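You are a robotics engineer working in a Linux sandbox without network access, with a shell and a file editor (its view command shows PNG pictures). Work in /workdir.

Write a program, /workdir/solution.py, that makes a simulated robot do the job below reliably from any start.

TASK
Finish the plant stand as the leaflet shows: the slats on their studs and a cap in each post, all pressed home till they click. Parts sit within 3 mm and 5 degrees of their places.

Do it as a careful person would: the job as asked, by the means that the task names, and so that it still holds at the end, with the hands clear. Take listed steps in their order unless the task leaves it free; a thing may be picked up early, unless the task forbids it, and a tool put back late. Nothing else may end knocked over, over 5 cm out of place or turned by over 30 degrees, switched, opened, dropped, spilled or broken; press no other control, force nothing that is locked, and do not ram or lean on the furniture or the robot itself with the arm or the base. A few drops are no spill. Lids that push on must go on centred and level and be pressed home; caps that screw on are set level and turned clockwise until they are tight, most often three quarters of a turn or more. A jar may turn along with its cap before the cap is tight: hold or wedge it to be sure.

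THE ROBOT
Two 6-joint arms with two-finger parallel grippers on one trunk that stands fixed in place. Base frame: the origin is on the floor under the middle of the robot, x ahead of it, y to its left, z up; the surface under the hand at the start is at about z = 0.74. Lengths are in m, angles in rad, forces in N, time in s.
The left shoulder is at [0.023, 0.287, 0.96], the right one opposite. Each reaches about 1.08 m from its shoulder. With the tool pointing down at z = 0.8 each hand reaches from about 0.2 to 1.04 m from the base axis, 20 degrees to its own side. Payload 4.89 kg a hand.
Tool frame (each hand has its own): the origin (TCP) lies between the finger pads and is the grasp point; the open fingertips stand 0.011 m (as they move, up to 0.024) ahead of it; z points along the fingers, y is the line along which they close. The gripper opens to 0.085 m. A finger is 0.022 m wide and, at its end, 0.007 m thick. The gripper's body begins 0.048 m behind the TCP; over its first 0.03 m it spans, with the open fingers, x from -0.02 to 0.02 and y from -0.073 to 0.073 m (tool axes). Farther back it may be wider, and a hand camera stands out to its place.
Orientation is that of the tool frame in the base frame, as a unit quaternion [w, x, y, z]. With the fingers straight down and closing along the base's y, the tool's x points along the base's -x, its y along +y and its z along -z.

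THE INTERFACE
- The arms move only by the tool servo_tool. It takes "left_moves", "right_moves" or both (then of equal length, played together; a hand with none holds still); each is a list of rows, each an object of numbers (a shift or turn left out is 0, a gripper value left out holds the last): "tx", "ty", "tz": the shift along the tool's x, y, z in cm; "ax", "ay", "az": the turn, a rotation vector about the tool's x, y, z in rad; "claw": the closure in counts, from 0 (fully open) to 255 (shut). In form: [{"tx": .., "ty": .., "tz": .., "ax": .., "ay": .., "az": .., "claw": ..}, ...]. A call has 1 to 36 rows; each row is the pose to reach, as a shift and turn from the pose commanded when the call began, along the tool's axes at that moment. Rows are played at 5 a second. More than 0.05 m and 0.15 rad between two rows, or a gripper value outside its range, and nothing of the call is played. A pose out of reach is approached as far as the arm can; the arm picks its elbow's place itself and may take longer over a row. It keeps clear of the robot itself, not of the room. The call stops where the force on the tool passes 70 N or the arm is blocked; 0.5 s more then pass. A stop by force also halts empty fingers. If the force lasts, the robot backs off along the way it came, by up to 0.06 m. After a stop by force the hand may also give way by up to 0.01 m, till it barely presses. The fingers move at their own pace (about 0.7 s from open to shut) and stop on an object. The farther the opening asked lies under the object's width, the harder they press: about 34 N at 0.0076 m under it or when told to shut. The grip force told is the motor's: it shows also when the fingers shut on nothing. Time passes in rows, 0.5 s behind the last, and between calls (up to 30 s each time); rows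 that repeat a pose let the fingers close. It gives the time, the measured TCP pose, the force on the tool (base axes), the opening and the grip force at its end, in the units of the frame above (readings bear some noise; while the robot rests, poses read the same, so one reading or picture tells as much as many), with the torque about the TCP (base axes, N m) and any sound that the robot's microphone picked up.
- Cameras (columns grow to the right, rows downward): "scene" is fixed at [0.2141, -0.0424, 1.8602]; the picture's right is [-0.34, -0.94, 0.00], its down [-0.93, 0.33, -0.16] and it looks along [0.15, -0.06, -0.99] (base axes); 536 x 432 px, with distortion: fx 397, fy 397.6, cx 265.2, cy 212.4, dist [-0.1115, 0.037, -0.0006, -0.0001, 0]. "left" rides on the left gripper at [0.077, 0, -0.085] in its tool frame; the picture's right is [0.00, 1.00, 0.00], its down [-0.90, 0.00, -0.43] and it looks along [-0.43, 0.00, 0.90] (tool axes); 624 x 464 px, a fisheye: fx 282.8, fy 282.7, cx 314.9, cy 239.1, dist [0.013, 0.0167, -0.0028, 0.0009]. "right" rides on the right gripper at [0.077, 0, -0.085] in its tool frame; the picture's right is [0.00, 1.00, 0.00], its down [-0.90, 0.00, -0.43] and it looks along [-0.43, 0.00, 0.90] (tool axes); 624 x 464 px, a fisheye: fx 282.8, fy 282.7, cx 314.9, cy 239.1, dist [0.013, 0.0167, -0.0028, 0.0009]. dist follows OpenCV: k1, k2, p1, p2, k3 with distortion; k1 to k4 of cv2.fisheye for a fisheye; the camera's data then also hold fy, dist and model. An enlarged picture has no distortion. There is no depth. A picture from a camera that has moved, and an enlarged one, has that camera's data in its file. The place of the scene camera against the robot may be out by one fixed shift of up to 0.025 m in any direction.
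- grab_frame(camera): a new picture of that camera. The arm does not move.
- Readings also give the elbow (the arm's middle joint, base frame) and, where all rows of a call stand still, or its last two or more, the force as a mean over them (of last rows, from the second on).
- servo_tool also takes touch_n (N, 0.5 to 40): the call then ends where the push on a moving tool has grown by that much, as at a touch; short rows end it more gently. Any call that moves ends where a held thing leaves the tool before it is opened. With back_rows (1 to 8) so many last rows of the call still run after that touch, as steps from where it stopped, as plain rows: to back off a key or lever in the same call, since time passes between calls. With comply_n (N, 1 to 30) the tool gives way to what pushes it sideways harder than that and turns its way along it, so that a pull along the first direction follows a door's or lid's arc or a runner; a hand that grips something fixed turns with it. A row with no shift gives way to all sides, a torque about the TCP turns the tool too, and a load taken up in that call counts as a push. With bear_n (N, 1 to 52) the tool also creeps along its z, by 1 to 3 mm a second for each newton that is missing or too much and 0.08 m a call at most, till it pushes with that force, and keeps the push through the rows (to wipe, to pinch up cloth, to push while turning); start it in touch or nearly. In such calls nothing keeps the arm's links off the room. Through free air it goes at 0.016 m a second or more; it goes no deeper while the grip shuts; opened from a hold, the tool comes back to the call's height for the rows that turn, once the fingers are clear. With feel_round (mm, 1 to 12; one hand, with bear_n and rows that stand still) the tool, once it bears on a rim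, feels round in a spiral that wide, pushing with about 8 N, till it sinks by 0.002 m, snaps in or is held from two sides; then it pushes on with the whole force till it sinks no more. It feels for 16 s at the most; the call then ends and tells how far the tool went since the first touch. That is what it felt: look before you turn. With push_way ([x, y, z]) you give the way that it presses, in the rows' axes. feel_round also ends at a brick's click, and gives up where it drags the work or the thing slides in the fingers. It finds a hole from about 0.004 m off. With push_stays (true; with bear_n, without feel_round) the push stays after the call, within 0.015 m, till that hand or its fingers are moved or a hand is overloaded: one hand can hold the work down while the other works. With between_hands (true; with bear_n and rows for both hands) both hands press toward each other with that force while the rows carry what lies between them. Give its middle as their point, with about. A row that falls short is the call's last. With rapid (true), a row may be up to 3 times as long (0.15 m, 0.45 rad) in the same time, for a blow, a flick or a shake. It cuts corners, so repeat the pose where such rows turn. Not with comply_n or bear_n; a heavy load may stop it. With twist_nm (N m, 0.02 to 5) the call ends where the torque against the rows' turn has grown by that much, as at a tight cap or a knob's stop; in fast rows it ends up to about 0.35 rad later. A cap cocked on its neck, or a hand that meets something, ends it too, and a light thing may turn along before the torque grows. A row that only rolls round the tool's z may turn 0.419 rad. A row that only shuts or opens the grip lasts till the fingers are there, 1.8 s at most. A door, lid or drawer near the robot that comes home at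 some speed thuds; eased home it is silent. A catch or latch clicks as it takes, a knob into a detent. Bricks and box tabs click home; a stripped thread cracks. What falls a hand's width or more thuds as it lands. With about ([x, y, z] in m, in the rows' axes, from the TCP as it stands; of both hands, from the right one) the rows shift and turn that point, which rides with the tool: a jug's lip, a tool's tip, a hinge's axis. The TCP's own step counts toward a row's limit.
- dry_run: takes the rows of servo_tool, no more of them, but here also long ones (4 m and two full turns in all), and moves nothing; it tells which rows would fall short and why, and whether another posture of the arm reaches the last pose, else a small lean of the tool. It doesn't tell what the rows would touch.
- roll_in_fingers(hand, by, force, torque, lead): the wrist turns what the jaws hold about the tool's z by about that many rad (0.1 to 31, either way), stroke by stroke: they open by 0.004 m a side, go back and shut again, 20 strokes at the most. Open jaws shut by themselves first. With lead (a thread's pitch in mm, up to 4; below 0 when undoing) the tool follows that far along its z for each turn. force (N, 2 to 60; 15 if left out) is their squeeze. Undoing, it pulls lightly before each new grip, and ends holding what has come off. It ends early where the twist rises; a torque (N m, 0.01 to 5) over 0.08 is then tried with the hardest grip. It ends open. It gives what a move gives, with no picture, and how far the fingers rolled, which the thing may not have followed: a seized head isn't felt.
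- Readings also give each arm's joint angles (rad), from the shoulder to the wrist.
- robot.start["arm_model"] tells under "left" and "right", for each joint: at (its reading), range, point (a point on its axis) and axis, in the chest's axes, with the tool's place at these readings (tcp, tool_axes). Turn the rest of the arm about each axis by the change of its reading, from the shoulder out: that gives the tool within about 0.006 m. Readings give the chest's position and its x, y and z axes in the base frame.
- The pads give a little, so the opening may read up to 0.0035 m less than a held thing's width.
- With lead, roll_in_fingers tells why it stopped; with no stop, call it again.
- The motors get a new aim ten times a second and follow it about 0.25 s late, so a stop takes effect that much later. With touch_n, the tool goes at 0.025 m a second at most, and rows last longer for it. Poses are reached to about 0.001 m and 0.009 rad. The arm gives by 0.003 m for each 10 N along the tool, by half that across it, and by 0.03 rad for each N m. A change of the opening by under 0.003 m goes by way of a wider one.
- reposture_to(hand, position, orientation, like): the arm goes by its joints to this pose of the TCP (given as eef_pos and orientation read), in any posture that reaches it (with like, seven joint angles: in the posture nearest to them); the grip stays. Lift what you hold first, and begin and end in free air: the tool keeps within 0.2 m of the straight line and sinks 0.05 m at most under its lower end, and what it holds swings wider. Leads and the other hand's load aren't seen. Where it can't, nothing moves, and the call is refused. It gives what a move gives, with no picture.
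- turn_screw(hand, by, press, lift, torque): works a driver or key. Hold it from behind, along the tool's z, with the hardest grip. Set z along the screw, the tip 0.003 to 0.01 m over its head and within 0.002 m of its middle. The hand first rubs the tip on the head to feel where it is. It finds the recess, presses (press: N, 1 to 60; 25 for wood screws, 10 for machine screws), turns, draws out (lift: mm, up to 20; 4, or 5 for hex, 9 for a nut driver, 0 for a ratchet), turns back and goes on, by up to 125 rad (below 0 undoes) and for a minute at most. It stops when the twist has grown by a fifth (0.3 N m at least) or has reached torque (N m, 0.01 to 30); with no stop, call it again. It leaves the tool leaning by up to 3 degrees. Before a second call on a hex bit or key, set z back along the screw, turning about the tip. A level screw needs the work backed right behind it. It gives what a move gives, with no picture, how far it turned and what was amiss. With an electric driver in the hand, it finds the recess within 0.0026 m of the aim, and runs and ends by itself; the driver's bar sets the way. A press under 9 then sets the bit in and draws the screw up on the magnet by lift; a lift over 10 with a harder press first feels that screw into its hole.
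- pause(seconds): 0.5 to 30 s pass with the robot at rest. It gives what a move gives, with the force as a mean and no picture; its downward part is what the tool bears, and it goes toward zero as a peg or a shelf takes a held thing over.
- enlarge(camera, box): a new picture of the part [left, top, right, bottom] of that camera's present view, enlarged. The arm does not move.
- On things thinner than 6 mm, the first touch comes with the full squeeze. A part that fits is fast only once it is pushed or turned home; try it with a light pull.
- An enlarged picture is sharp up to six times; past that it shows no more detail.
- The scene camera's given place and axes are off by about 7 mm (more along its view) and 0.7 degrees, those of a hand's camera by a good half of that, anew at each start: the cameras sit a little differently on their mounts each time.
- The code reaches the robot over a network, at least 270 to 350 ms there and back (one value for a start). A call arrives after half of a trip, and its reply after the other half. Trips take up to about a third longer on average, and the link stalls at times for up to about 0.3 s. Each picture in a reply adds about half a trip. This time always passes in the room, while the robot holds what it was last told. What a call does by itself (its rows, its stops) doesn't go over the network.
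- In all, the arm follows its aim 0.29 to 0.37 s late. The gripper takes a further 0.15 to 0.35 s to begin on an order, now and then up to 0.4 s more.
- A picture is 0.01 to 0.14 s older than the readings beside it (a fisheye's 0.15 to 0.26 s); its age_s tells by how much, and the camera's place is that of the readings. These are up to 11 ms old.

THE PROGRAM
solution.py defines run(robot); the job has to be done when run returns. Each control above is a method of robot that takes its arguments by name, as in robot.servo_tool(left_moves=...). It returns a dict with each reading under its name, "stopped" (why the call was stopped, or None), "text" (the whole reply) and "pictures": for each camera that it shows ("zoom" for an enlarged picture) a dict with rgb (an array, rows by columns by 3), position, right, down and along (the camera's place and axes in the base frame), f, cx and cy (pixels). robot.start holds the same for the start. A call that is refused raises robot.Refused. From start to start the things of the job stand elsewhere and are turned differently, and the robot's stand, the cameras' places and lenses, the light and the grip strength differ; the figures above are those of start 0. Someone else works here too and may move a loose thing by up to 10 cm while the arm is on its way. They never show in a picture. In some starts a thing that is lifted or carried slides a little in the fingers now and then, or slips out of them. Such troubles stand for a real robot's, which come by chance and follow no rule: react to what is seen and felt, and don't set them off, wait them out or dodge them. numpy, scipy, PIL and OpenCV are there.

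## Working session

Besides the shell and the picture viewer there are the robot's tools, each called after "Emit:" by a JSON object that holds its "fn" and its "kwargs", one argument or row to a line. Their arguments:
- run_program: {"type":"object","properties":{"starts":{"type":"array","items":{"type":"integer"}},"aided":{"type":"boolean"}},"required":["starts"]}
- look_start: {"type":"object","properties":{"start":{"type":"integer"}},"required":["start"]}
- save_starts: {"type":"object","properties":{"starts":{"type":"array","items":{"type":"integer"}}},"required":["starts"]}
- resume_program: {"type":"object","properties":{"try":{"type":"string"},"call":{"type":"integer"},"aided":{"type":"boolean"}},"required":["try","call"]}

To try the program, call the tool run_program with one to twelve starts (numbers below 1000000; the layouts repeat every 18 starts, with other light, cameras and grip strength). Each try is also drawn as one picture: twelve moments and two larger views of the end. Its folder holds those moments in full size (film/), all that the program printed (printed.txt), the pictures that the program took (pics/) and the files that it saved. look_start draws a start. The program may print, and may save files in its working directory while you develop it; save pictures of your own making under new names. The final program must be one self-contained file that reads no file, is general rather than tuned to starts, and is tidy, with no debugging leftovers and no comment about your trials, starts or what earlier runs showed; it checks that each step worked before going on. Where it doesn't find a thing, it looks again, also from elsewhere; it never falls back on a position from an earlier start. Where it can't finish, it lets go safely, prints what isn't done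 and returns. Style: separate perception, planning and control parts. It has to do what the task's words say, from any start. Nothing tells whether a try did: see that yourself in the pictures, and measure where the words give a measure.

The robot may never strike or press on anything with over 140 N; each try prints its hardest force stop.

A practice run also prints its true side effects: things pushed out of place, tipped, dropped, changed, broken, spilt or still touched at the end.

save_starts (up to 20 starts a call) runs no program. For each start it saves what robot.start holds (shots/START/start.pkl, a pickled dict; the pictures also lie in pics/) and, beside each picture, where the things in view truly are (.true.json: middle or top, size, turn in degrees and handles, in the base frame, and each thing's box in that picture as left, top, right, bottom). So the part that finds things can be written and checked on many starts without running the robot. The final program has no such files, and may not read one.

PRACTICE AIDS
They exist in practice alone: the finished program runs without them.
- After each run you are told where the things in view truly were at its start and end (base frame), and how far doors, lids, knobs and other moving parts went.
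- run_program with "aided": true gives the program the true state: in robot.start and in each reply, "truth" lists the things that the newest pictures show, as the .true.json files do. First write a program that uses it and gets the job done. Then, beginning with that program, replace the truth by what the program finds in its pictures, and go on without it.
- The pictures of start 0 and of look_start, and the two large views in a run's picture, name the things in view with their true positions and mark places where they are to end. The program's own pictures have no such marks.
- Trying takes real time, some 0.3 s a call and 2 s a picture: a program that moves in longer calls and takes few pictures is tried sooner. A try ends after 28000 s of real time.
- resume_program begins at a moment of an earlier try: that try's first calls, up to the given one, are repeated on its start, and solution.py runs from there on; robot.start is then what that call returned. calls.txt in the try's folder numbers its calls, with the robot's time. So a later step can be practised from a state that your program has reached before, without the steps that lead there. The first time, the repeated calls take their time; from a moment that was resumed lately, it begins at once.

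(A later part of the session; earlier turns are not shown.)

```bash
cd /workdir; cat src/p5.py
```

```text
# =====================================================================================================
# The job
# =====================================================================================================

ATTEMPTS = 12
ROOMS = (0.014, 0.007, 0.002)
PUSH_IN = 16.0
PRESSES = (20.0, 30.0, 40.0)
SEARCH_STEPS = [(0, 0), (0, 0), (1.5, 0), (-1.5, 0), (0, 1.5), (0, -1.5), (3, 0), (-3, 0)]


def ring(centre, radius):
    return centre + radius * np.array([X, Y, -X, -Y])


class Job:
    def __init__(self, robot):
        self.link = Link(robot)
        self.hands = {side: Hand(self.link, side) for side in ("left", "right")}
        self.scene, self.active = None, self.hands["left"]
        self.fallen, self.not_found, self.stand_in_doubt, self.pops = [], set(), False, 0

    # ----- Getting about

    def other(self, hand):
        return self.hands["left" if hand.side == "right" else "right"]

    def planner(self, hand, without=None, beside=None):
        """A planner for one hand, with the other one parked or else at the pose `beside`."""
        arm = self.other(hand).arm
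        obstacles = self.scene.obstacles(without) + arm.shape(arm.parking if beside is None else beside)
        return Planner(hand.side, hand.arm, self.scene, obstacles)

    def park(self, hand):
        if distance(hand.pose, hand.arm.parking) > 0.02:
            self.go(hand, hand.arm.parking)

    def go(self, hand, goal, opening=None):
        planner = self.planner(hand, beside=self.other(hand).pose)
        paths = (planner.route(hand.pose, goal, hand.gear(opening), bool(hand.load), room) for room in ROOMS)
        path = next(filter(None, paths), None)
        if path is None:
            raise Setback(f"there is no free way for the {hand.side} hand")
        self.active = hand
        hand.follow(path, opening)

    def travel(self, hand, goal, opening=None):
        self.park(self.other(hand))
        self.go(hand, goal, opening)

    # ----- Looking

    def look(self, target, reach, radius=None, earlier=(), hand=None, vary_roll=False):
        """Take a picture of the target from a new place, with this hand or the one that suits best."""
        options = []
        for one in [hand] if hand else self.hands.values():
            opening = None if one.load else FULL_OPENING
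            places = self.planner(one).viewpoints(target, reach, one.gear(opening), one.pose, earlier, vary_roll)
            options += [(cost + 0.25 * (one is not self.active), one, pose, opening) for cost, pose in places]
        for _, one, pose, opening in sorted(options, key=lambda option: option[0])[:12]:
            if self.planner(one).route(one.pose, pose, one.gear(opening)):
                self.travel(one, pose, opening)
                return one.picture(None if radius is None else ring(target, radius))
        raise Setback("there is no place to look from")

    def look_around(self, target, reach, count=2, hand=None):
        views = []
        for _ in range(count):
            views.append(self.look(target, reach, earlier=views, hand=hand))
        return views

    def find_stand(self):
        """Find the stand in the first pictures, or else in more pictures from high above the bench."""
        views = [View(self.link.robot.start["pictures"]["scene"])] + [hand.first_view for hand in self.hands.values()]
        for x, y in (0.45, 0.3), (0.65, 0.3), (0.45, 0.45), (None, None):
            stand, score = find_stand(views)
            if score > 0.45:
                self.scene = Scene(stand)
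                return
            if x:
                for hand, way in zip(self.hands.values(), (1, -1)):
                    hand.move(shift(x, way * y, 1.15) @ FINGERS_DOWN, step=0.04)
                views = [hand.picture() for hand in self.hands.values()]
                views.append(View(self.link.call("grab_frame", camera="scene")["pictures"]["scene"]))
        raise Setback("the stand is not to be seen")

    def find_stand_again(self, hand):
        """Find the stand near where it was, with one hand's camera; gives the views."""
        scene = self.scene
        views = self.look_around(transform(scene.stand, 0.1 * Z), 0.36, hand=hand)
        for half, cell, yaws in (0.15, 0.005, np.arange(-45, 46, 3)), (0.015, 0.002, np.arange(-3, 3.1, 0.5)):
            stand, score = search_stand(views, scene.stand, half, cell, np.radians(yaws))
            if score < 0.35:
                raise Setback("the stand is not to be seen")
            scene.stand = stand
        return views

    def confirm_stand(self, hand, view, trusted):
        """Correct the stand's pose by a picture or, failing that, by enlargements of the posts in it."""
        scene = self.scene
        if relocate_stand(scene, [view], trusted):
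            return
        tops = transform(scene.stand, POST_TOPS[scene.open_posts()])
        tops = tops[view.contains(view.project(tops), border=15) & ~view.blind.crossed_by(view.origin, tops)]
        if not relocate_stand(scene, [view] + [hand.picture(ring(top, 0.03)) for top in tops], trusted):
            self.stand_in_doubt = True
            raise Setback("the stand's posts are not where they were")

    def settle_doubt(self):
        """Find the stand anew, and any part that has got into a seat by itself."""
        scene = self.scene
        views = self.find_stand_again(self.active)
        for post in scene.open_posts()[:3]:
            views += self.look_around(transform(scene.stand, POST_TOPS[post]), 0.2)
        relocate_stand(scene, views[2:])
        for seat in scene.empty_seats(CAP):
            seat.filled = has_dropped_in(scene, seat, views)
        self.stand_in_doubt = False

    def calibrate(self, hand):
        """Measure how the hand's camera sits on its mount, by the stand's posts; gives the views."""
        scene = self.scene
        for _ in range(3):
            views = self.find_stand_again(hand)
            near = math.copysign(0.085, transform(inverse(scene.stand), hand.arm.shoulder)[1])
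            for y, reach in (near, 0.2), (near, 0.28), (near, 0.2), (-near, 0.24), (0, 0.2):
                views.append(self.look(transform(scene.stand, (0, y, 0.125)), reach, 0.14, views, hand, vary_roll=True))
            for stray in 0.025, 0.006:
                found = [sight_posts(view, scene.stand, scene.open_posts(), stray=stray) for view in views]
                if sum(map(bool, found)) < 6:
                    break
                scene.stand, hand.mount_error, typical = calibrate(sum(found, []), scene.stand)
                for view in views:
                    view.pose = nudged(view.reported, hand.mount_error)
            else:
                if typical < 0.3:
                    return views
        raise Setback(f"the {hand.side} camera's pictures do not agree")

    def get_bearings(self):
        self.find_stand()
        scene, views = self.scene, []
        for hand in self.hands.values():
            views += self.calibrate(hand)
        scene.board = scene.stand
        for x, y in (-0.08, -0.33), (-0.17, 0), (-0.08, 0.33):
            views += self.look_around(transform(scene.board, (x, y, 0)), 0.32)
        scene.board = find_board(views, scene.stand)
        scene.bench_limits, scene.leaflet = find_bench_limits(views, scene.board), find_leaflet(views, scene)
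        update_parts(scene, views, scene.board[:3, 3], 0.3, 0.6)

    def search_near(self, kind, place, thorough):
        """Look for parts around a place; tells whether one more of this kind is known afterwards."""
        scene = self.scene

        def known():
            return sum(part.agreement > 0 for part in scene.loose_parts(kind)) - len(scene.empty_seats(kind))

        before, target = known(), np.array([*place[:2], scene.board[2, 3] + 0.04])
        views = self.look_around(target, 0.3, count=4 if thorough else 2)
        update_parts(scene, views, target, 0.25, 0.25)
        for seat in scene.empty_seats(kind) if thorough else ():
            seat.filled = known() <= before and has_dropped_in(scene, seat, views)
        if thorough and known() <= before:
            doubtful = [part for part in scene.parts if part.agreement == 0]
            scene.parts = [part for part in scene.parts if part.agreement > 0]
            find_fallen(scene, kind, views, target)
            for part in doubtful:
                admit(scene, part)
        return known() > before or any(part.agreement == part.failures == 0 for part in scene.loose_parts(kind))

    def search(self, kind):
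        """Go over the whole work place for a part, first briefly and then from all sides."""
        places = [(x, y, 0) for x, way in ((-0.12, 1), (0.06, -1)) for y in way * np.array([0.42, 0.14, -0.14, -0.42])]
        for thorough, place in itertools.product((False, True), places):
            with contextlib.suppress(Setback):
                if self.search_near(kind, transform(self.scene.board, place), thorough):
                    return
        self.not_found.add(kind)

    def inspect(self, part):
        """Measure a part and what lies around it from close by; tells whether it was where it was thought."""
        scene, target, views = self.scene, part.boxes().centres.mean(0), []
        reach, radius = (0.24, 0.15) if part.kind is SLAT else (0.19, 0.11)
        for count in range(1, 5):
            views.append(self.look(target, reach, radius, views))
            if count > 1 and measure_part(scene, part, views).agreement > CONVINCING:
                break
        part.agreement = 0
        update_parts(scene, views, target, 0.2, 0.2)
        return part.agreement > 0 and np.linalg.norm(part.pose[:3, 3] - target) < 0.03

    # ----- Handling a part

    def pick(self, hand, plan):
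        part, grasp, scene = plan.part, plan.grasp, self.scene
        self.travel(hand, approach_to(part.pose @ grasp.tool), plan.opening)
        view = hand.picture(None if part.kind is SLAT else ring(part.pose[:3, 3], 0.035))
        fit = fit_part(part.kind, part.pose, [view], [0.003, 0.003, 0.0001, 0.001, 0.001, 0.03],
                       scene.surroundings(part.kind, part), spans=(0.002, 0.0012, 0.0012), axes=np.eye(3))
        if fit.edges >= FEWEST_EDGES:
            if fit.agreement < 0.35 or distance(fit.pose, part.pose) > 0.004:
                raise Setback(f"the {part.kind.name} is no longer where it was")
            part.pose = fit.pose
        tool = part.pose @ grasp.tool
        hand.settle(approach_to(tool), 0.001)
        if hand.feel(tool, step=0.004) > 0.0025:
            raise Setback(f"the fingers met something on their way to the {part.kind.name}")
        hand.set_opening(0)
        off = difference(tool, hand.pose)
        hand.load = Load(part, grasp.tool @ shift(off[0], 0, off[2]) @ turn(Y, off[4]), grasp.width)
        if hand.holds():
            scene.parts.remove(part)
            if hand.feel(plan.way_out @ hand.pose, force=8, step=0.005) < 0.005:
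                return
            hand.feel(tool)
            scene.add(part)
        hand.load = None
        hand.set_opening(plan.opening)
        raise Setback(f"the {part.kind.name} was not gripped squarely or does not come free")

    def shove(self, part, plan):
        """Push a part along with the shut fingertips, too gently to shift the stand."""
        hand = self.hands[plan.side]
        self.travel(hand, approach_to(plan.start), opening=0)
        hand.set_opening(0)
        hand.settle(approach_to(plan.start), 0.001)
        if hand.feel(plan.start, step=0.004) > 0.0025:
            raise Setback(f"the fingers met something behind the {part.kind.name}")
        short = hand.feel(shift(*plan.travel) @ plan.start, force=3.5, step=0.004)
        part.pose = shift(*plan.travel - (short + RUN_UP) * unit(plan.travel)) @ part.pose
        hand.move(shift(*-0.004 * unit(plan.travel)) @ hand.pose)
        hand.move(approach_to(hand.pose), step=0.008)

    def put_down(self, hand, goal):
        load = hand.load
        self.travel(hand, shift(z=LIFT) @ goal @ load.grip)
        hand.settle(shift(z=LIFT) @ goal @ load.grip, 0.001)
        hand.feel(shift(z=-0.002) @ goal @ load.grip, force=3, step=0.002)
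        self.release(hand)

    def release(self, hand):
        load = hand.load
        load.part.pose = hand.pose @ inverse(load.grip)
        self.scene.add(load.part)
        hand.let_go(3 * RELEASE)
        hand.move(backed(hand.pose, LIFT), step=0.005)

    def aim(self, hand, seat, goal):
        """Hold the part over its seat and measure both in one picture; gives the part's pose at home."""
        scene, load = self.scene, hand.load

        def home():
            return min(seat.kind.alike(scene.stand @ seat.place), key=lambda pose: turn_between(pose, goal))

        for _ in range(4):
            overhead = entry_and_overhead(seat.kind, home(), load.grip, scene.stand)[1]
            self.travel(hand, overhead)
            both = load.boxes().at(hand.pose).grown(0.006) + seat.kind.shape.at(home()).grown(0.008)
            view = hand.picture(None if seat.kind is SLAT else both.corners().reshape(-1, 3))
            fit = measure_held(seat.kind, hand.pose @ inverse(load.grip), hand.pose, view, hand.opening)
            if fit.agreement > 0.45:
                load.grip = inverse(fit.pose) @ hand.pose
            self.confirm_stand(hand, view, trusted=0.0025 if seat.kind is SLAT else 0.012)
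            if distance(entry_and_overhead(seat.kind, home(), load.grip, scene.stand)[1], overhead) < 0.012:
                return home()
        raise Setback(f"the seat of {seat.name} cannot be made out")

    def insert(self, hand, seat, goal):
        """Lower the held part onto its studs or push it into its post, and let go."""
        load, kind = hand.load, seat.kind
        for step in SEARCH_STEPS:
            goal = self.aim(hand, seat, goal)
            if self.planner(hand).way_in(kind, shift(z=0.003) @ goal, load.grip, load.width, True, math.inf) is None:
                raise Setback(f"the {kind.name} cannot be set in as it is held")
            aimed = shift(*hand.pose[:3, :2] @ step / 1000 * (1, 1, 0)) @ goal
            entry = entry_and_overhead(kind, aimed, load.grip, self.scene.stand)[0]
            hand.move(shift(z=0.006) @ entry, step=0.01)
            hand.settle(shift(z=0.003) @ entry, 0.0007 if kind is SLAT else 0.0004)
            snaps, tool = self.link.count("snap"), shift(z=kind.let_go_at) @ aimed @ load.grip
            short = hand.feel(tool, step=0.002)
            if kind is CAP and short < 0.007 and self.link.count("snap") == snaps:
                hand.feel(shift(z=-short - 0.006) @ hand.pose, force=PUSH_IN, step=0.0015)
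                short = hand.pose[2, 3] - tool[2, 3]
            seat.clicked = self.link.count("snap") > snaps
            if seat.clicked or short < 0.5 * (kind.engagement - kind.let_go_at):
                hand.let_go(RELEASE)
                seat.filled = True
                hand.move(shift(z=0.016) @ backed(hand.pose, 0.008), step=0.005)
                return
            overlong = short + kind.let_go_at - kind.engagement
            if 0.0015 < overlong < 0.008:
                load.grip = inverse(goal) @ shift(z=overlong) @ goal @ load.grip
            hand.move(shift(z=max(0.005, 0.005 - overlong)) @ hand.pose, step=0.004)
        raise Setback(f"{seat.name} does not go in")

    def press(self, seat):
        """Press a part home with the shut fingertips, harder until it has clicked, and check its height by touch."""
        top = transform(self.scene.stand @ seat.place, seat.kind.top * Z)
        for hand in self.active, self.other(self.active):
            pose = self.planner(hand).pressing(top, hand.pose)
            if pose is not None:
                break
        else:
            raise Setback(f"{seat.name} cannot be reached to press it")
        self.travel(hand, shift(z=0.02) @ pose, opening=0)
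        hand.set_opening(0)
        hand.settle(shift(z=0.02) @ pose, 0.001)
        snaps = self.link.count("snap")
        height = 0.003 + hand.feel(shift(z=0.003) @ pose, step=0.004)
        for force in PRESSES if height < seat.kind.engagement - 0.003 else ():
            hand.feel(shift(z=pose[2, 3] - hand.pose[2, 3] - 0.008 - force / 2000) @ hand.pose, force, step=0.002)
            height = hand.pose[2, 3] - pose[2, 3]
            seat.clicked |= self.link.count("snap") > snaps
            if seat.clicked or height < -0.004:
                break
        hand.move(shift(z=0.02) @ pose, step=0.008)
        if abs(height) > 0.003:
            seat.filled = seat.clicked = False
            self.fallen.append((seat.kind, top))
            raise Setback(f"{seat.name} stands {1000 * height:.0f} mm off its height")
        seat.pressed = True

    # ----- After a setback

    def recover(self):
        """Get the hand off whatever it is near, and empty."""
        hand = self.active
        for _ in range(3):
            if hand.load and not hand.holds():
                self.fallen.append((hand.load.part.kind, hand.pose[:3, 3]))
                hand.load = None
            try:
                if self.planner(hand).gap(hand.pose, hand.gear()) < 0.012:
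                    hand.move(shift(z=0.008) @ backed(hand.pose, 0.025), step=0.006)
                if hand.load:
                    self.set_aside(hand)
                return
            except Setback as setback:
                print(setback)
        if hand.load:
            hand.feel(shift(z=min(self.scene.supports()) - hand.pose[2, 3]) @ hand.pose, force=3)
            self.release(hand)

    def set_aside(self, hand):
        load, planner = hand.load, self.planner(hand)
        tilts = [tilt for tilt, _, _ in ways_to_lay(load.part.kind)]
        for tilt in (tilt for tilt in tilts if lean(tilt @ load.grip) < STEEPEST_LEAN):
            for goal in itertools.chain(*free_places(self.scene, load.part, tilt, hand.pose)):
                above = planner.way_in(load.part.kind, goal, load.grip, load.width, False)
                if above is not None and planner.route(hand.pose, above, hand.gear()):
                    return self.put_down(hand, goal)
        raise Setback(f"there is no place to lay the {load.part.kind.name} down")

    def find_what_fell(self):
        """Look for each part that has fallen, which is then the first to be taken up."""
        while self.fallen:
            kind, place = self.fallen.pop()
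            known = list(self.scene.parts)
            if not self.search_near(kind, place, thorough=True):
                self.search(kind)
            for part in self.scene.parts:
                part.failures -= part not in known

    # ----- The steps of the leaflet

    def advance(self, seat):
        """Bring one part a move nearer to the seat."""
        scene = self.scene
        if not scene.loose_parts(seat.kind) and seat.kind not in self.not_found:
            self.search(seat.kind)
        for part in [] if seat.filled else parts_for(scene, seat)[:1]:
            part.failures += 1
            if not self.inspect(part):
                return
            planners = [self.planner(hand, without=part) for hand in self.hands.values()]
            plan = plan_transfer(planners, part, seat)
            if plan is None:
                shove = plan_shove(planners, part)
                if shove is None:
                    raise Setback(f"there is no way to take that {part.kind.name}")
                return self.shove(part, shove)
            hand = self.hands[plan.side]
            self.pick(hand, plan)
            if plan.seat:
                self.insert(hand, seat, plan.goal)
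            else:
                self.put_down(hand, plan.goal)
                part.failures = -1

    def next_seat(self):
        """The first seat that is not done. Once a part has been heard to pop loose, all are pressed again."""
        if self.link.count("pop") > self.pops:
            self.pops = self.link.count("pop")
            for seat in self.scene.seats:
                seat.pressed = False
        return next((seat for seat in self.scene.seats
                     if not seat.pressed and seat.attempts < ATTEMPTS + 3 * seat.filled), None)

    def finish(self):
        self.get_bearings()
        while seat := self.next_seat():
            seat.attempts += 1
            try:
                if self.stand_in_doubt:
                    self.settle_doubt()
                self.find_what_fell()
                if seat.filled:
                    self.press(seat)
                else:
                    self.advance(seat)
            except Setback as setback:
                print(f"{seat.name}: {setback}")
                self.recover()

    def withdraw(self):
        for hand in self.active, self.other(self.active):
            try:
                self.park(hand)
            except Setback as setback:
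                print(setback)

    def report(self):
        seats = self.scene.seats if self.scene else leaflet_seats()
        faults = {"Not mounted": [seat for seat in seats if not seat.filled],
                  "Mounted, but not pressed home": [seat for seat in seats if seat.filled and not seat.pressed],
                  "Pressed, but not heard to click": [seat for seat in seats if seat.pressed and not seat.clicked]}
        lines = [f"{fault}: {', '.join(seat.name for seat in which)}" for fault, which in faults.items() if which]
        print("\n".join(lines) or "All slats and caps have clicked home.")


def run(robot):
    job = Job(robot)
    try:
        job.finish()
    except Setback as setback:
        print(f"The job stops: {setback}")
    if job.scene:
        job.withdraw()
    job.report()
```

```bash
cd /workdir; cat src/p4.py; cat runs/015_start54/calls.txt | cut -c1-220 | head -150
```

```text
# =====================================================================================================
# Control
# =====================================================================================================

LONGEST_ROW, WIDEST_ROW = 0.047, 0.14
TOUCH = 5.0


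class Setback(Exception):
    """A step has not worked."""


class Link:
    """The calls to the robot, with its latest readings and all that it has heard."""

    def __init__(self, robot):
        self.robot, self.readings, self.sounds = robot, dict(robot.start), []

    def call(self, name, **arguments):
        try:
            reply = getattr(self.robot, name)(**arguments)
        except self.robot.Refused as refusal:
            raise Setback(f"the robot refused a call ({refusal})") from refusal
        self.readings.update(reply)
        self.sounds += [line for line in reply["text"].splitlines() if line.startswith("heard")]
        return reply

    def count(self, word):
        return sum(sound.count(word) for sound in self.sounds)


@dataclass
class Load:
    part: Part
    grip: np.ndarray     # the tool's pose in the part's axes
    width: float

    def boxes(self):
        return self.part.kind.shape.at(inverse(self.grip))


class Hand:
    """One arm with its gripper and camera."""

    def __init__(self, link, side):
        self.link, self.side = link, side
        start = link.robot.start
        self.arm = Arm(start["arm_model"][side], make_pose(np.array(start["chest axes"]).T, start["chest position"]))
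        self.cast, self.mount_error, self.bias = colour_cast(start["pictures"][side]), np.zeros(6), np.zeros(3)
        self.load = None
        self.first_view = self._view(start["pictures"][side])

    @property
    def pose(self):
        """The tool's pose, brought into line with the place that its camera reports."""
        w, *vector = self.link.readings[f"{self.side}_orientation"]
        return make_pose(Rotation.from_quat([*vector, w]).as_matrix(),
                         self.link.readings[f"{self.side}_eef_pos"] + self.bias)

    @property
    def opening(self):
        return self.link.readings[f"{self.side}_width"]

    def holds(self):
        return self.load is not None and -0.005 < self.opening - self.load.width < 0.003

    def gear(self, opening=None):
        """The boxes that ride on the tool, also while the fingers go to a new opening."""
        shape = hand_shape(self.opening, self.opening if opening is None else opening)
        return shape + self.load.boxes() if self.load else shape

    # ----- Moves

    def _play(self, poses, opening=None, **options):
        """Play one row for each pose; gives the reason if the call was stopped."""
        now, rows = self.pose, []
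        for pose in poses:
            values = difference(now, pose) * (100, 100, 100, 1, 1, 1)
            rows.append(dict(zip(("tx", "ty", "tz", "ax", "ay", "az"), values.tolist())))
            if opening is not None:
                rows[-1]["claw"] = round(255 * (1 - opening / FULL_OPENING))
        stopped = self.link.call("servo_tool", **{f"{self.side}_moves": rows}, **options)["stopped"]
        if self.load and not self.holds():
            raise Setback(f"the {self.load.part.kind.name} has left the fingers")
        return stopped

    def follow(self, path, opening=None):
        """Go through the poses, one a row, in calls that each start from the measured pose."""
        while path:
            stretch, path = path[:18], path[18:]
            rows = [row for before, after in itertools.pairwise([self.pose, *stretch, stretch[-1]])
                    for row in straight(before, after, LONGEST_ROW, WIDEST_ROW)]
            stopped = self._play(rows, opening)
            if stopped:
                raise Setback(f"the {self.side} arm was {stopped}")
            if distance(self.pose, stretch[-1]) > 0.03 or turn_between(self.pose, stretch[-1]) > 0.1:
                raise Setback(f"the {self.side} arm fell short of its way")

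    def move(self, goal, step=0.015, opening=None):
        self.follow(straight(self.pose, goal, step, 0.08), opening)

    def settle(self, goal, tolerance):
        """Correct the tool's pose until it reads the goal."""
        for _ in range(4):
            if distance(self.pose, goal) < tolerance and turn_between(self.pose, goal) < 10 * tolerance:
                return
            self.move(goal)
        if distance(self.pose, goal) > 0.003:
            raise Setback(f"the {self.side} arm does not get to its pose")

    def feel(self, goal, force=TOUCH, step=0.003):
        """Go slowly toward the goal until the tool pushes with this force; gives the way that is left."""
        way = goal[:3, 3] - self.pose[:3, 3]
        step = max(step, np.linalg.norm(way) / 34)
        self._play(straight(self.pose, goal, step, 0.02) + [goal], touch_n=force)
        return float((goal[:3, 3] - self.pose[:3, 3]) @ unit(way))

    def set_opening(self, opening):
        for _ in range(2):
            self._play([self.pose] * 2, opening)
            if opening == 0 or abs(self.opening - opening) < 0.002:
                return

    def let_go(self, spare):
        width, self.load = self.opening, None
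        self.set_opening(min(FULL_OPENING, width + spare))

    # ----- Pictures

    def _view(self, picture):
        blind = blind_spots(self.opening) + (self.load.boxes().grown(0.0015) if self.load else Boxes())
        return View(picture, self.mount_error, self.cast, blind.at(self.pose))

    def picture(self, around=None):
        """A new view: the whole picture, or an enlargement that takes in these points."""
        if around is None:
            picture = self.link.call("grab_frame", camera=self.side)["pictures"][self.side]
        else:
            lens, size = self.first_view, np.array(self.first_view.rgb.shape[1::-1])
            pixels = lens.project(transform(lens.pose @ inverse(self.pose @ CAMERA_MOUNT), around))
            pixels = np.clip(pixels[pixels[:, 0] > -999], 0, size)
            half = np.clip(np.ptp(pixels, axis=0).max() / 2 + 8, 45, 200)
            middle = np.clip((pixels.min(0) + pixels.max(0)) / 2, half, size - half)
            box = [int(value) for value in (*middle - half, *middle + half)]
            picture = self.link.call("enlarge", camera=self.side, box=box)["pictures"]["zoom"]
        self.bias = self.bias + 0.5 * (View(picture).reported @ inverse(CAMERA_MOUNT) - self.pose)[:3, 3]
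        return self._view(picture)
1 3.2 s servo_tool
2 6.2 s servo_tool
3 6.6 s grab_frame
4 11.6 s servo_tool
5 12.0 s grab_frame
6 17.6 s servo_tool
7 22.2 s servo_tool
8 22.5 s enlarge
9 26.8 s servo_tool
10 27.2 s enlarge
11 32.3 s servo_tool
12 35.1 s servo_tool
13 35.5 s enlarge
14 39.5 s servo_tool
15 39.9 s enlarge
16 45.1 s servo_tool
17 49.9 s servo_tool
18 52.1 s servo_tool
19 52.4 s enlarge
20 58.1 s servo_tool
21 60.1 s servo_tool
22 64.3 s servo_tool
23 64.6 s grab_frame
24 69.7 s servo_tool
25 71.3 s servo_tool
26 71.7 s grab_frame
27 77.2 s servo_tool
28 81.8 s servo_tool
29 82.2 s enlarge
30 86.0 s servo_tool
31 86.3 s enlarge
32 91.5 s servo_tool
33 96.3 s servo_tool
34 97.9 s servo_tool
35 98.3 s enlarge
36 103.2 s servo_tool
37 103.5 s enlarge
38 108.6 s servo_tool
39 111.2 s servo_tool
40 111.6 s enlarge
41 116.4 s servo_tool
42 116.8 s grab_frame
43 122.0 s servo_tool
44 124.5 s servo_tool
45 124.9 s grab_frame
46 129.2 s servo_tool
47 129.6 s grab_frame
48 136.7 s servo_tool
49 138.3 s servo_tool
50 143.2 s servo_tool
51 144.7 s servo_tool
52 145.1 s grab_frame
53 148.6 s servo_tool
54 148.9 s grab_frame
55 153.9 s servo_tool
56 154.2 s grab_frame
57 174.4 s servo_tool
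58 174.8 s enlarge
59 179.9 s servo_tool
60 181.5 s servo_tool
61 181.9 s enlarge
62 186.4 s servo_tool
63 186.8 s grab_frame
64 190.8 s servo_tool
65 192.8 s servo_tool
66 195.4 s servo_tool
67 199.3 s servo_tool
68 199.7 s grab_frame
69 202.9 s servo_tool
70 204.3 s servo_tool
71 205.7 s servo_tool
72 207.1 s servo_tool
73 209.7 s servo_tool
74 211.5 s servo_tool
75 213.8 s servo_tool
76 215.4 s servo_tool
77 216.8 s servo_tool
78 219.0 s servo_tool
79 221.6 s servo_tool
80 223.4 s servo_tool
81 227.4 s servo_tool
82 227.8 s enlarge
83 232.7 s servo_tool
84 233.1 s enlarge
85 238.5 s servo_tool
86 238.8 s grab_frame
87 242.8 s servo_tool
88 245.6 s servo_tool
89 248.3 s servo_tool
90 251.7 s servo_tool
91 252.1 s grab_frame
92 255.2 s servo_tool
93 256.6 s servo_tool
94 258.0 s servo_tool
95 259.5 s servo_tool
96 260.9 s servo_tool
97 263.4 s servo_tool
98 265.0 s servo_tool
99 267.2 s servo_tool
100 268.9 s servo_tool
101 270.3 s servo_tool
102 272.5 s servo_tool
103 274.8 s servo_tool
104 276.6 s servo_tool
105 279.5 s servo_tool
106 279.9 s enlarge
107 284.6 s servo_tool
108 285.0 s enlarge
109 291.0 s servo_tool
110 292.6 s servo_tool
111 293.0 s grab_frame
112 296.9 s servo_tool
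113 298.7 s servo_tool
114 301.4 s servo_tool
115 305.0 s servo_tool
116 305.4 s grab_frame
117 308.7 s servo_tool
118 310.1 s servo_tool
119 311.5 s servo_tool
120 313.0 s servo_tool
121 314.4 s servo_tool
122 316.8 s servo_tool
123 318.3 s servo_tool
124 320.5 s servo_tool
125 322.1 s servo_tool
126 323.6 s servo_tool
127 325.8 s servo_tool
128 328.1 s servo_tool
129 329.9 s servo_tool
130 334.9 s servo_tool
131 336.3 s servo_tool
132 340.3 s servo_tool
133 340.7 s enlarge
134 345.5 s servo_tool
135 345.8 s enlarge
136 352.7 s servo_tool
137 354.3 s servo_tool
138 354.7 s grab_frame
139 358.6 s servo_tool
140 360.7 s servo_tool
141 363.1 s servo_tool
142 367.2 s servo_tool
143 367.5 s grab_frame
144 369.9 s servo_tool
145 370.4 s grab_frame
146 373.1 s servo_tool
147 374.5 s servo_tool
148 375.9 s servo_tool
149 378.4 s servo_tool
150 380.2 s servo_tool
```

View /workdir/runs/015_start54/film.png

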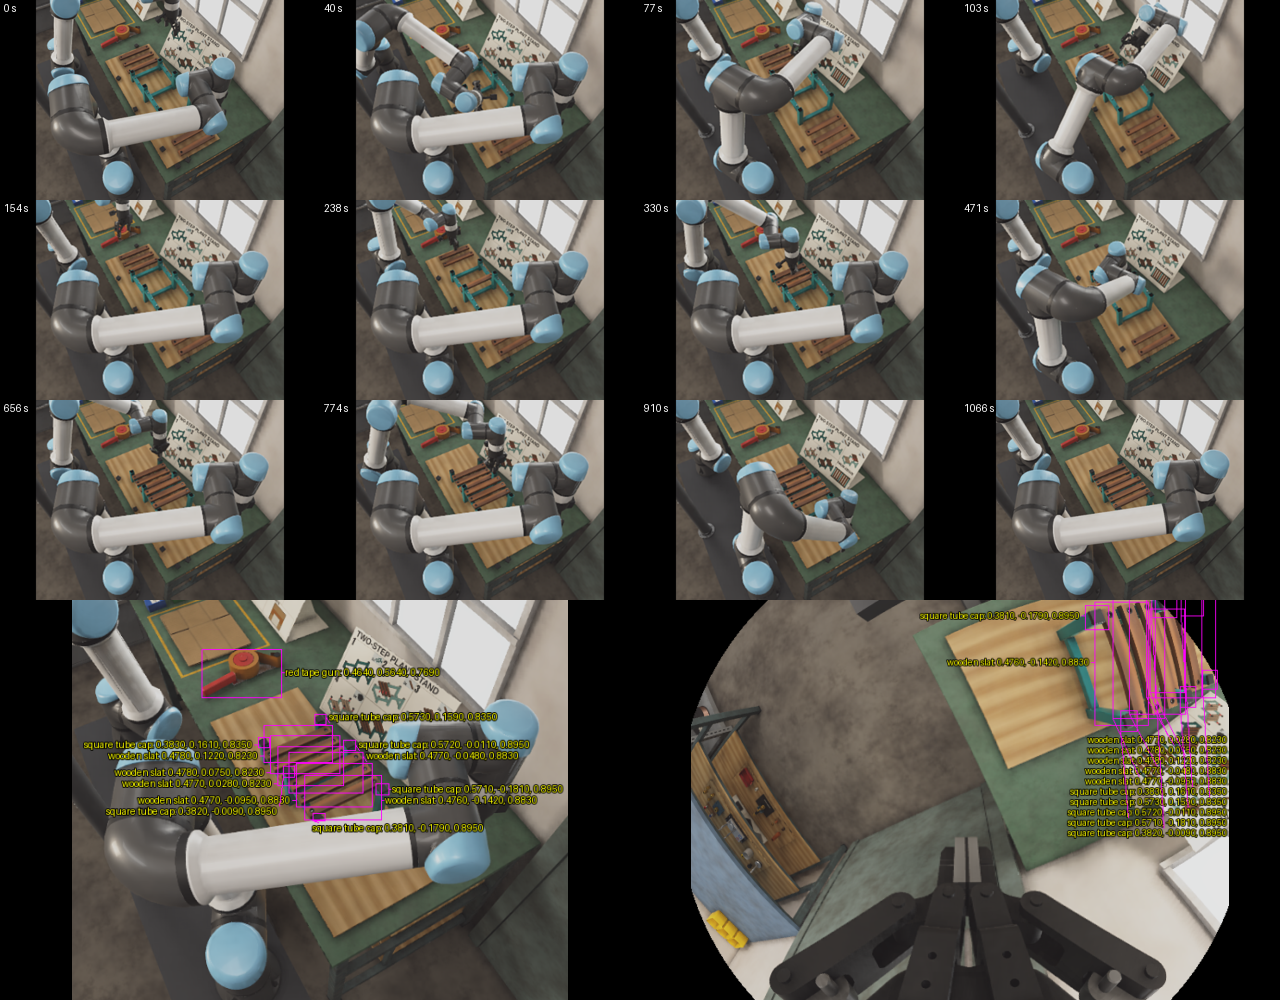

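```bash
cd /workdir; sed -n 150,260p runs/015_start54/calls.txt | paste - - - ; ls runs/015_start54/pics | grep png | tr '\n' ' '; cat dev/pp.py; ls runs/015_start54/film
```

```text
150 380.2 s servo_tool	151 382.4 s servo_tool	152 384.1 s servo_tool
153 385.5 s servo_tool	154 386.8 s servo_tool	155 389.0 s servo_tool
156 392.4 s servo_tool	157 394.6 s servo_tool	158 396.9 s servo_tool
159 397.4 s grab_frame	160 401.7 s servo_tool	161 402.0 s grab_frame
162 405.4 s servo_tool	163 405.8 s grab_frame	164 410.9 s servo_tool
165 414.9 s servo_tool	166 415.3 s grab_frame	167 423.4 s servo_tool
168 423.8 s enlarge	169 427.0 s servo_tool	170 427.4 s enlarge
171 433.7 s servo_tool	172 436.7 s servo_tool	173 437.0 s grab_frame
174 441.6 s servo_tool	175 443.6 s servo_tool	176 446.2 s servo_tool
177 450.3 s servo_tool	178 450.7 s grab_frame	179 454.0 s servo_tool
180 455.5 s servo_tool	181 456.9 s servo_tool	182 458.9 s servo_tool
183 460.4 s servo_tool	184 462.3 s servo_tool	185 462.7 s grab_frame
186 465.5 s servo_tool	187 466.9 s servo_tool	188 468.4 s servo_tool
189 470.8 s servo_tool	190 473.3 s servo_tool	191 475.5 s servo_tool
192 477.4 s servo_tool	193 478.8 s servo_tool	194 480.9 s servo_tool
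195 483.4 s servo_tool	196 485.2 s servo_tool	197 489.2 s servo_tool
198 489.5 s enlarge	199 494.4 s servo_tool	200 494.8 s enlarge
201 502.6 s servo_tool	202 504.4 s servo_tool	203 504.7 s grab_frame
204 506.3 s servo_tool	205 510.1 s servo_tool	206 512.1 s servo_tool
207 514.7 s servo_tool	208 519.0 s servo_tool	209 519.3 s grab_frame
210 521.8 s servo_tool	211 523.2 s servo_tool	212 524.7 s servo_tool
213 526.1 s servo_tool	214 527.5 s servo_tool	215 530.1 s servo_tool
216 531.9 s servo_tool	217 534.1 s servo_tool	218 535.8 s servo_tool
219 537.1 s servo_tool	220 539.3 s servo_tool	221 541.8 s servo_tool
222 543.7 s servo_tool	223 546.6 s servo_tool	224 547.0 s enlarge
225 551.8 s servo_tool	226 552.1 s enlarge	227 559.1 s servo_tool
228 560.7 s servo_tool	229 561.1 s grab_frame	230 562.8 s servo_tool
231 564.2 s servo_tool	232 568.0 s servo_tool	233 570.0 s servo_tool
234 572.6 s servo_tool	235 577.0 s servo_tool	236 577.4 s grab_frame
237 579.9 s servo_tool	238 581.3 s servo_tool	239 582.7 s servo_tool
240 584.2 s servo_tool	241 586.8 s servo_tool	242 588.8 s servo_tool
243 591.0 s servo_tool	244 592.7 s servo_tool	245 594.2 s servo_tool
246 596.4 s servo_tool	247 599.0 s servo_tool	248 600.7 s servo_tool
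249 605.5 s servo_tool	250 609.5 s servo_tool	251 609.9 s enlarge
252 615.0 s servo_tool	253 616.7 s servo_tool	254 617.0 s enlarge
255 621.3 s servo_tool	256 621.6 s enlarge	257 623.3 s servo_tool
258 627.0 s servo_tool	259 629.0 s servo_tool	260 631.6 s servo_tool
000_left.png 000_right.png 000_scene.png 004_left.png 007_left.png 011_zoom.png 014_zoom.png 018_zoom.png 021_zoom.png 027_zoom.png 033_right.png 037_right.png 041_zoom.png 044_zoom.png 050_zoom.png 053_zoom.png 057_zoom.png 059_right.png 063_right.png 066_right.png 073_left.png 075_left.png 078_left.png 081_zoom.png 084_zoom.png 087_left.png 093_left.png 109_zoom.png 111_zoom.png 114_left.png 120_left.png 137_zoom.png 139_zoom.png 142_left.png 148_left.png 167_zoom.png 169_zoom.png 173_right.png 178_right.png 180_right.png 196_right.png 198_right.png 200_right.png 203_right.png 206_zoom.png 208_zoom.png 211_right.png 217_right.png 224_right.png 238_zoom.png 240_zoom.png 244_right.png 250_right.png 266_zoom.png 268_zoom.png 272_right.png 279_right.png 295_zoom.png 298_zoom.png 301_zoom.png 307_zoom.png 325_zoom.png 327_zoom.png 330_zoom.png 337_zoom.png 355_zoom.png 357_zoom.png 361_zoom.png 369_zoom.png 390_zoom.png 392_zoom.png 394_zoom.png 397_zoom.png 400_zoom.png 408_zoom.png 428_zoom.png 431_zoom.png 433_zoom.png 435_zoom.png 437_zoom.png 443_zoom.png 461_left.png 464_left.png 466_zoom.png 469_zoom.png 474_zoom.png 482_zoom.png from lib import *
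# list the pictures of a run with call numbers and tool poses
run=sys.argv[1]; a,b=int(sys.argv[2]),int(sys.argv[3])
calls=[l.split() for l in open(f'/workdir/runs/{run}/calls.txt')]
pc=[int(c[0]) for c in calls if c[3] in('grab_frame','enlarge')]
out=[]
for n,f in zip(pc,run_pics(run)[3:]):
    if a<=n<=b:
        t=View(load_pic(f)).reported@inverse(CAMERA_MOUNT); out.append(f)
        print(n,os.path.basename(f),t[:3,3].round(3),'z',t[:3,2].round(2),'y',t[:3,1].round(2))
if len(sys.argv)>4:
    k=int(sys.argv[4]); w=1860//k; ims=[Image.open(f) for f in out]; ims=[i.resize((w,w*i.height//i.width)) for i in ims]
    W=Image.new('RGB',(w*k,max(i.height for i in ims)*((len(ims)+k-1)//k)))
    for j,i in enumerate(ims): W.paste(i,((j%k)*w,(j//k)*max(i.height for i in ims)))
    W.save('/tmp/a.png')
00_0s.png
01_40s.png
02_77s.png
03_103s.png
04_154s.png
05_238s.png
06_330s.png
07_471s.png
08_656s.png
09_774s.png
10_910s.png
11_1066s.png
```

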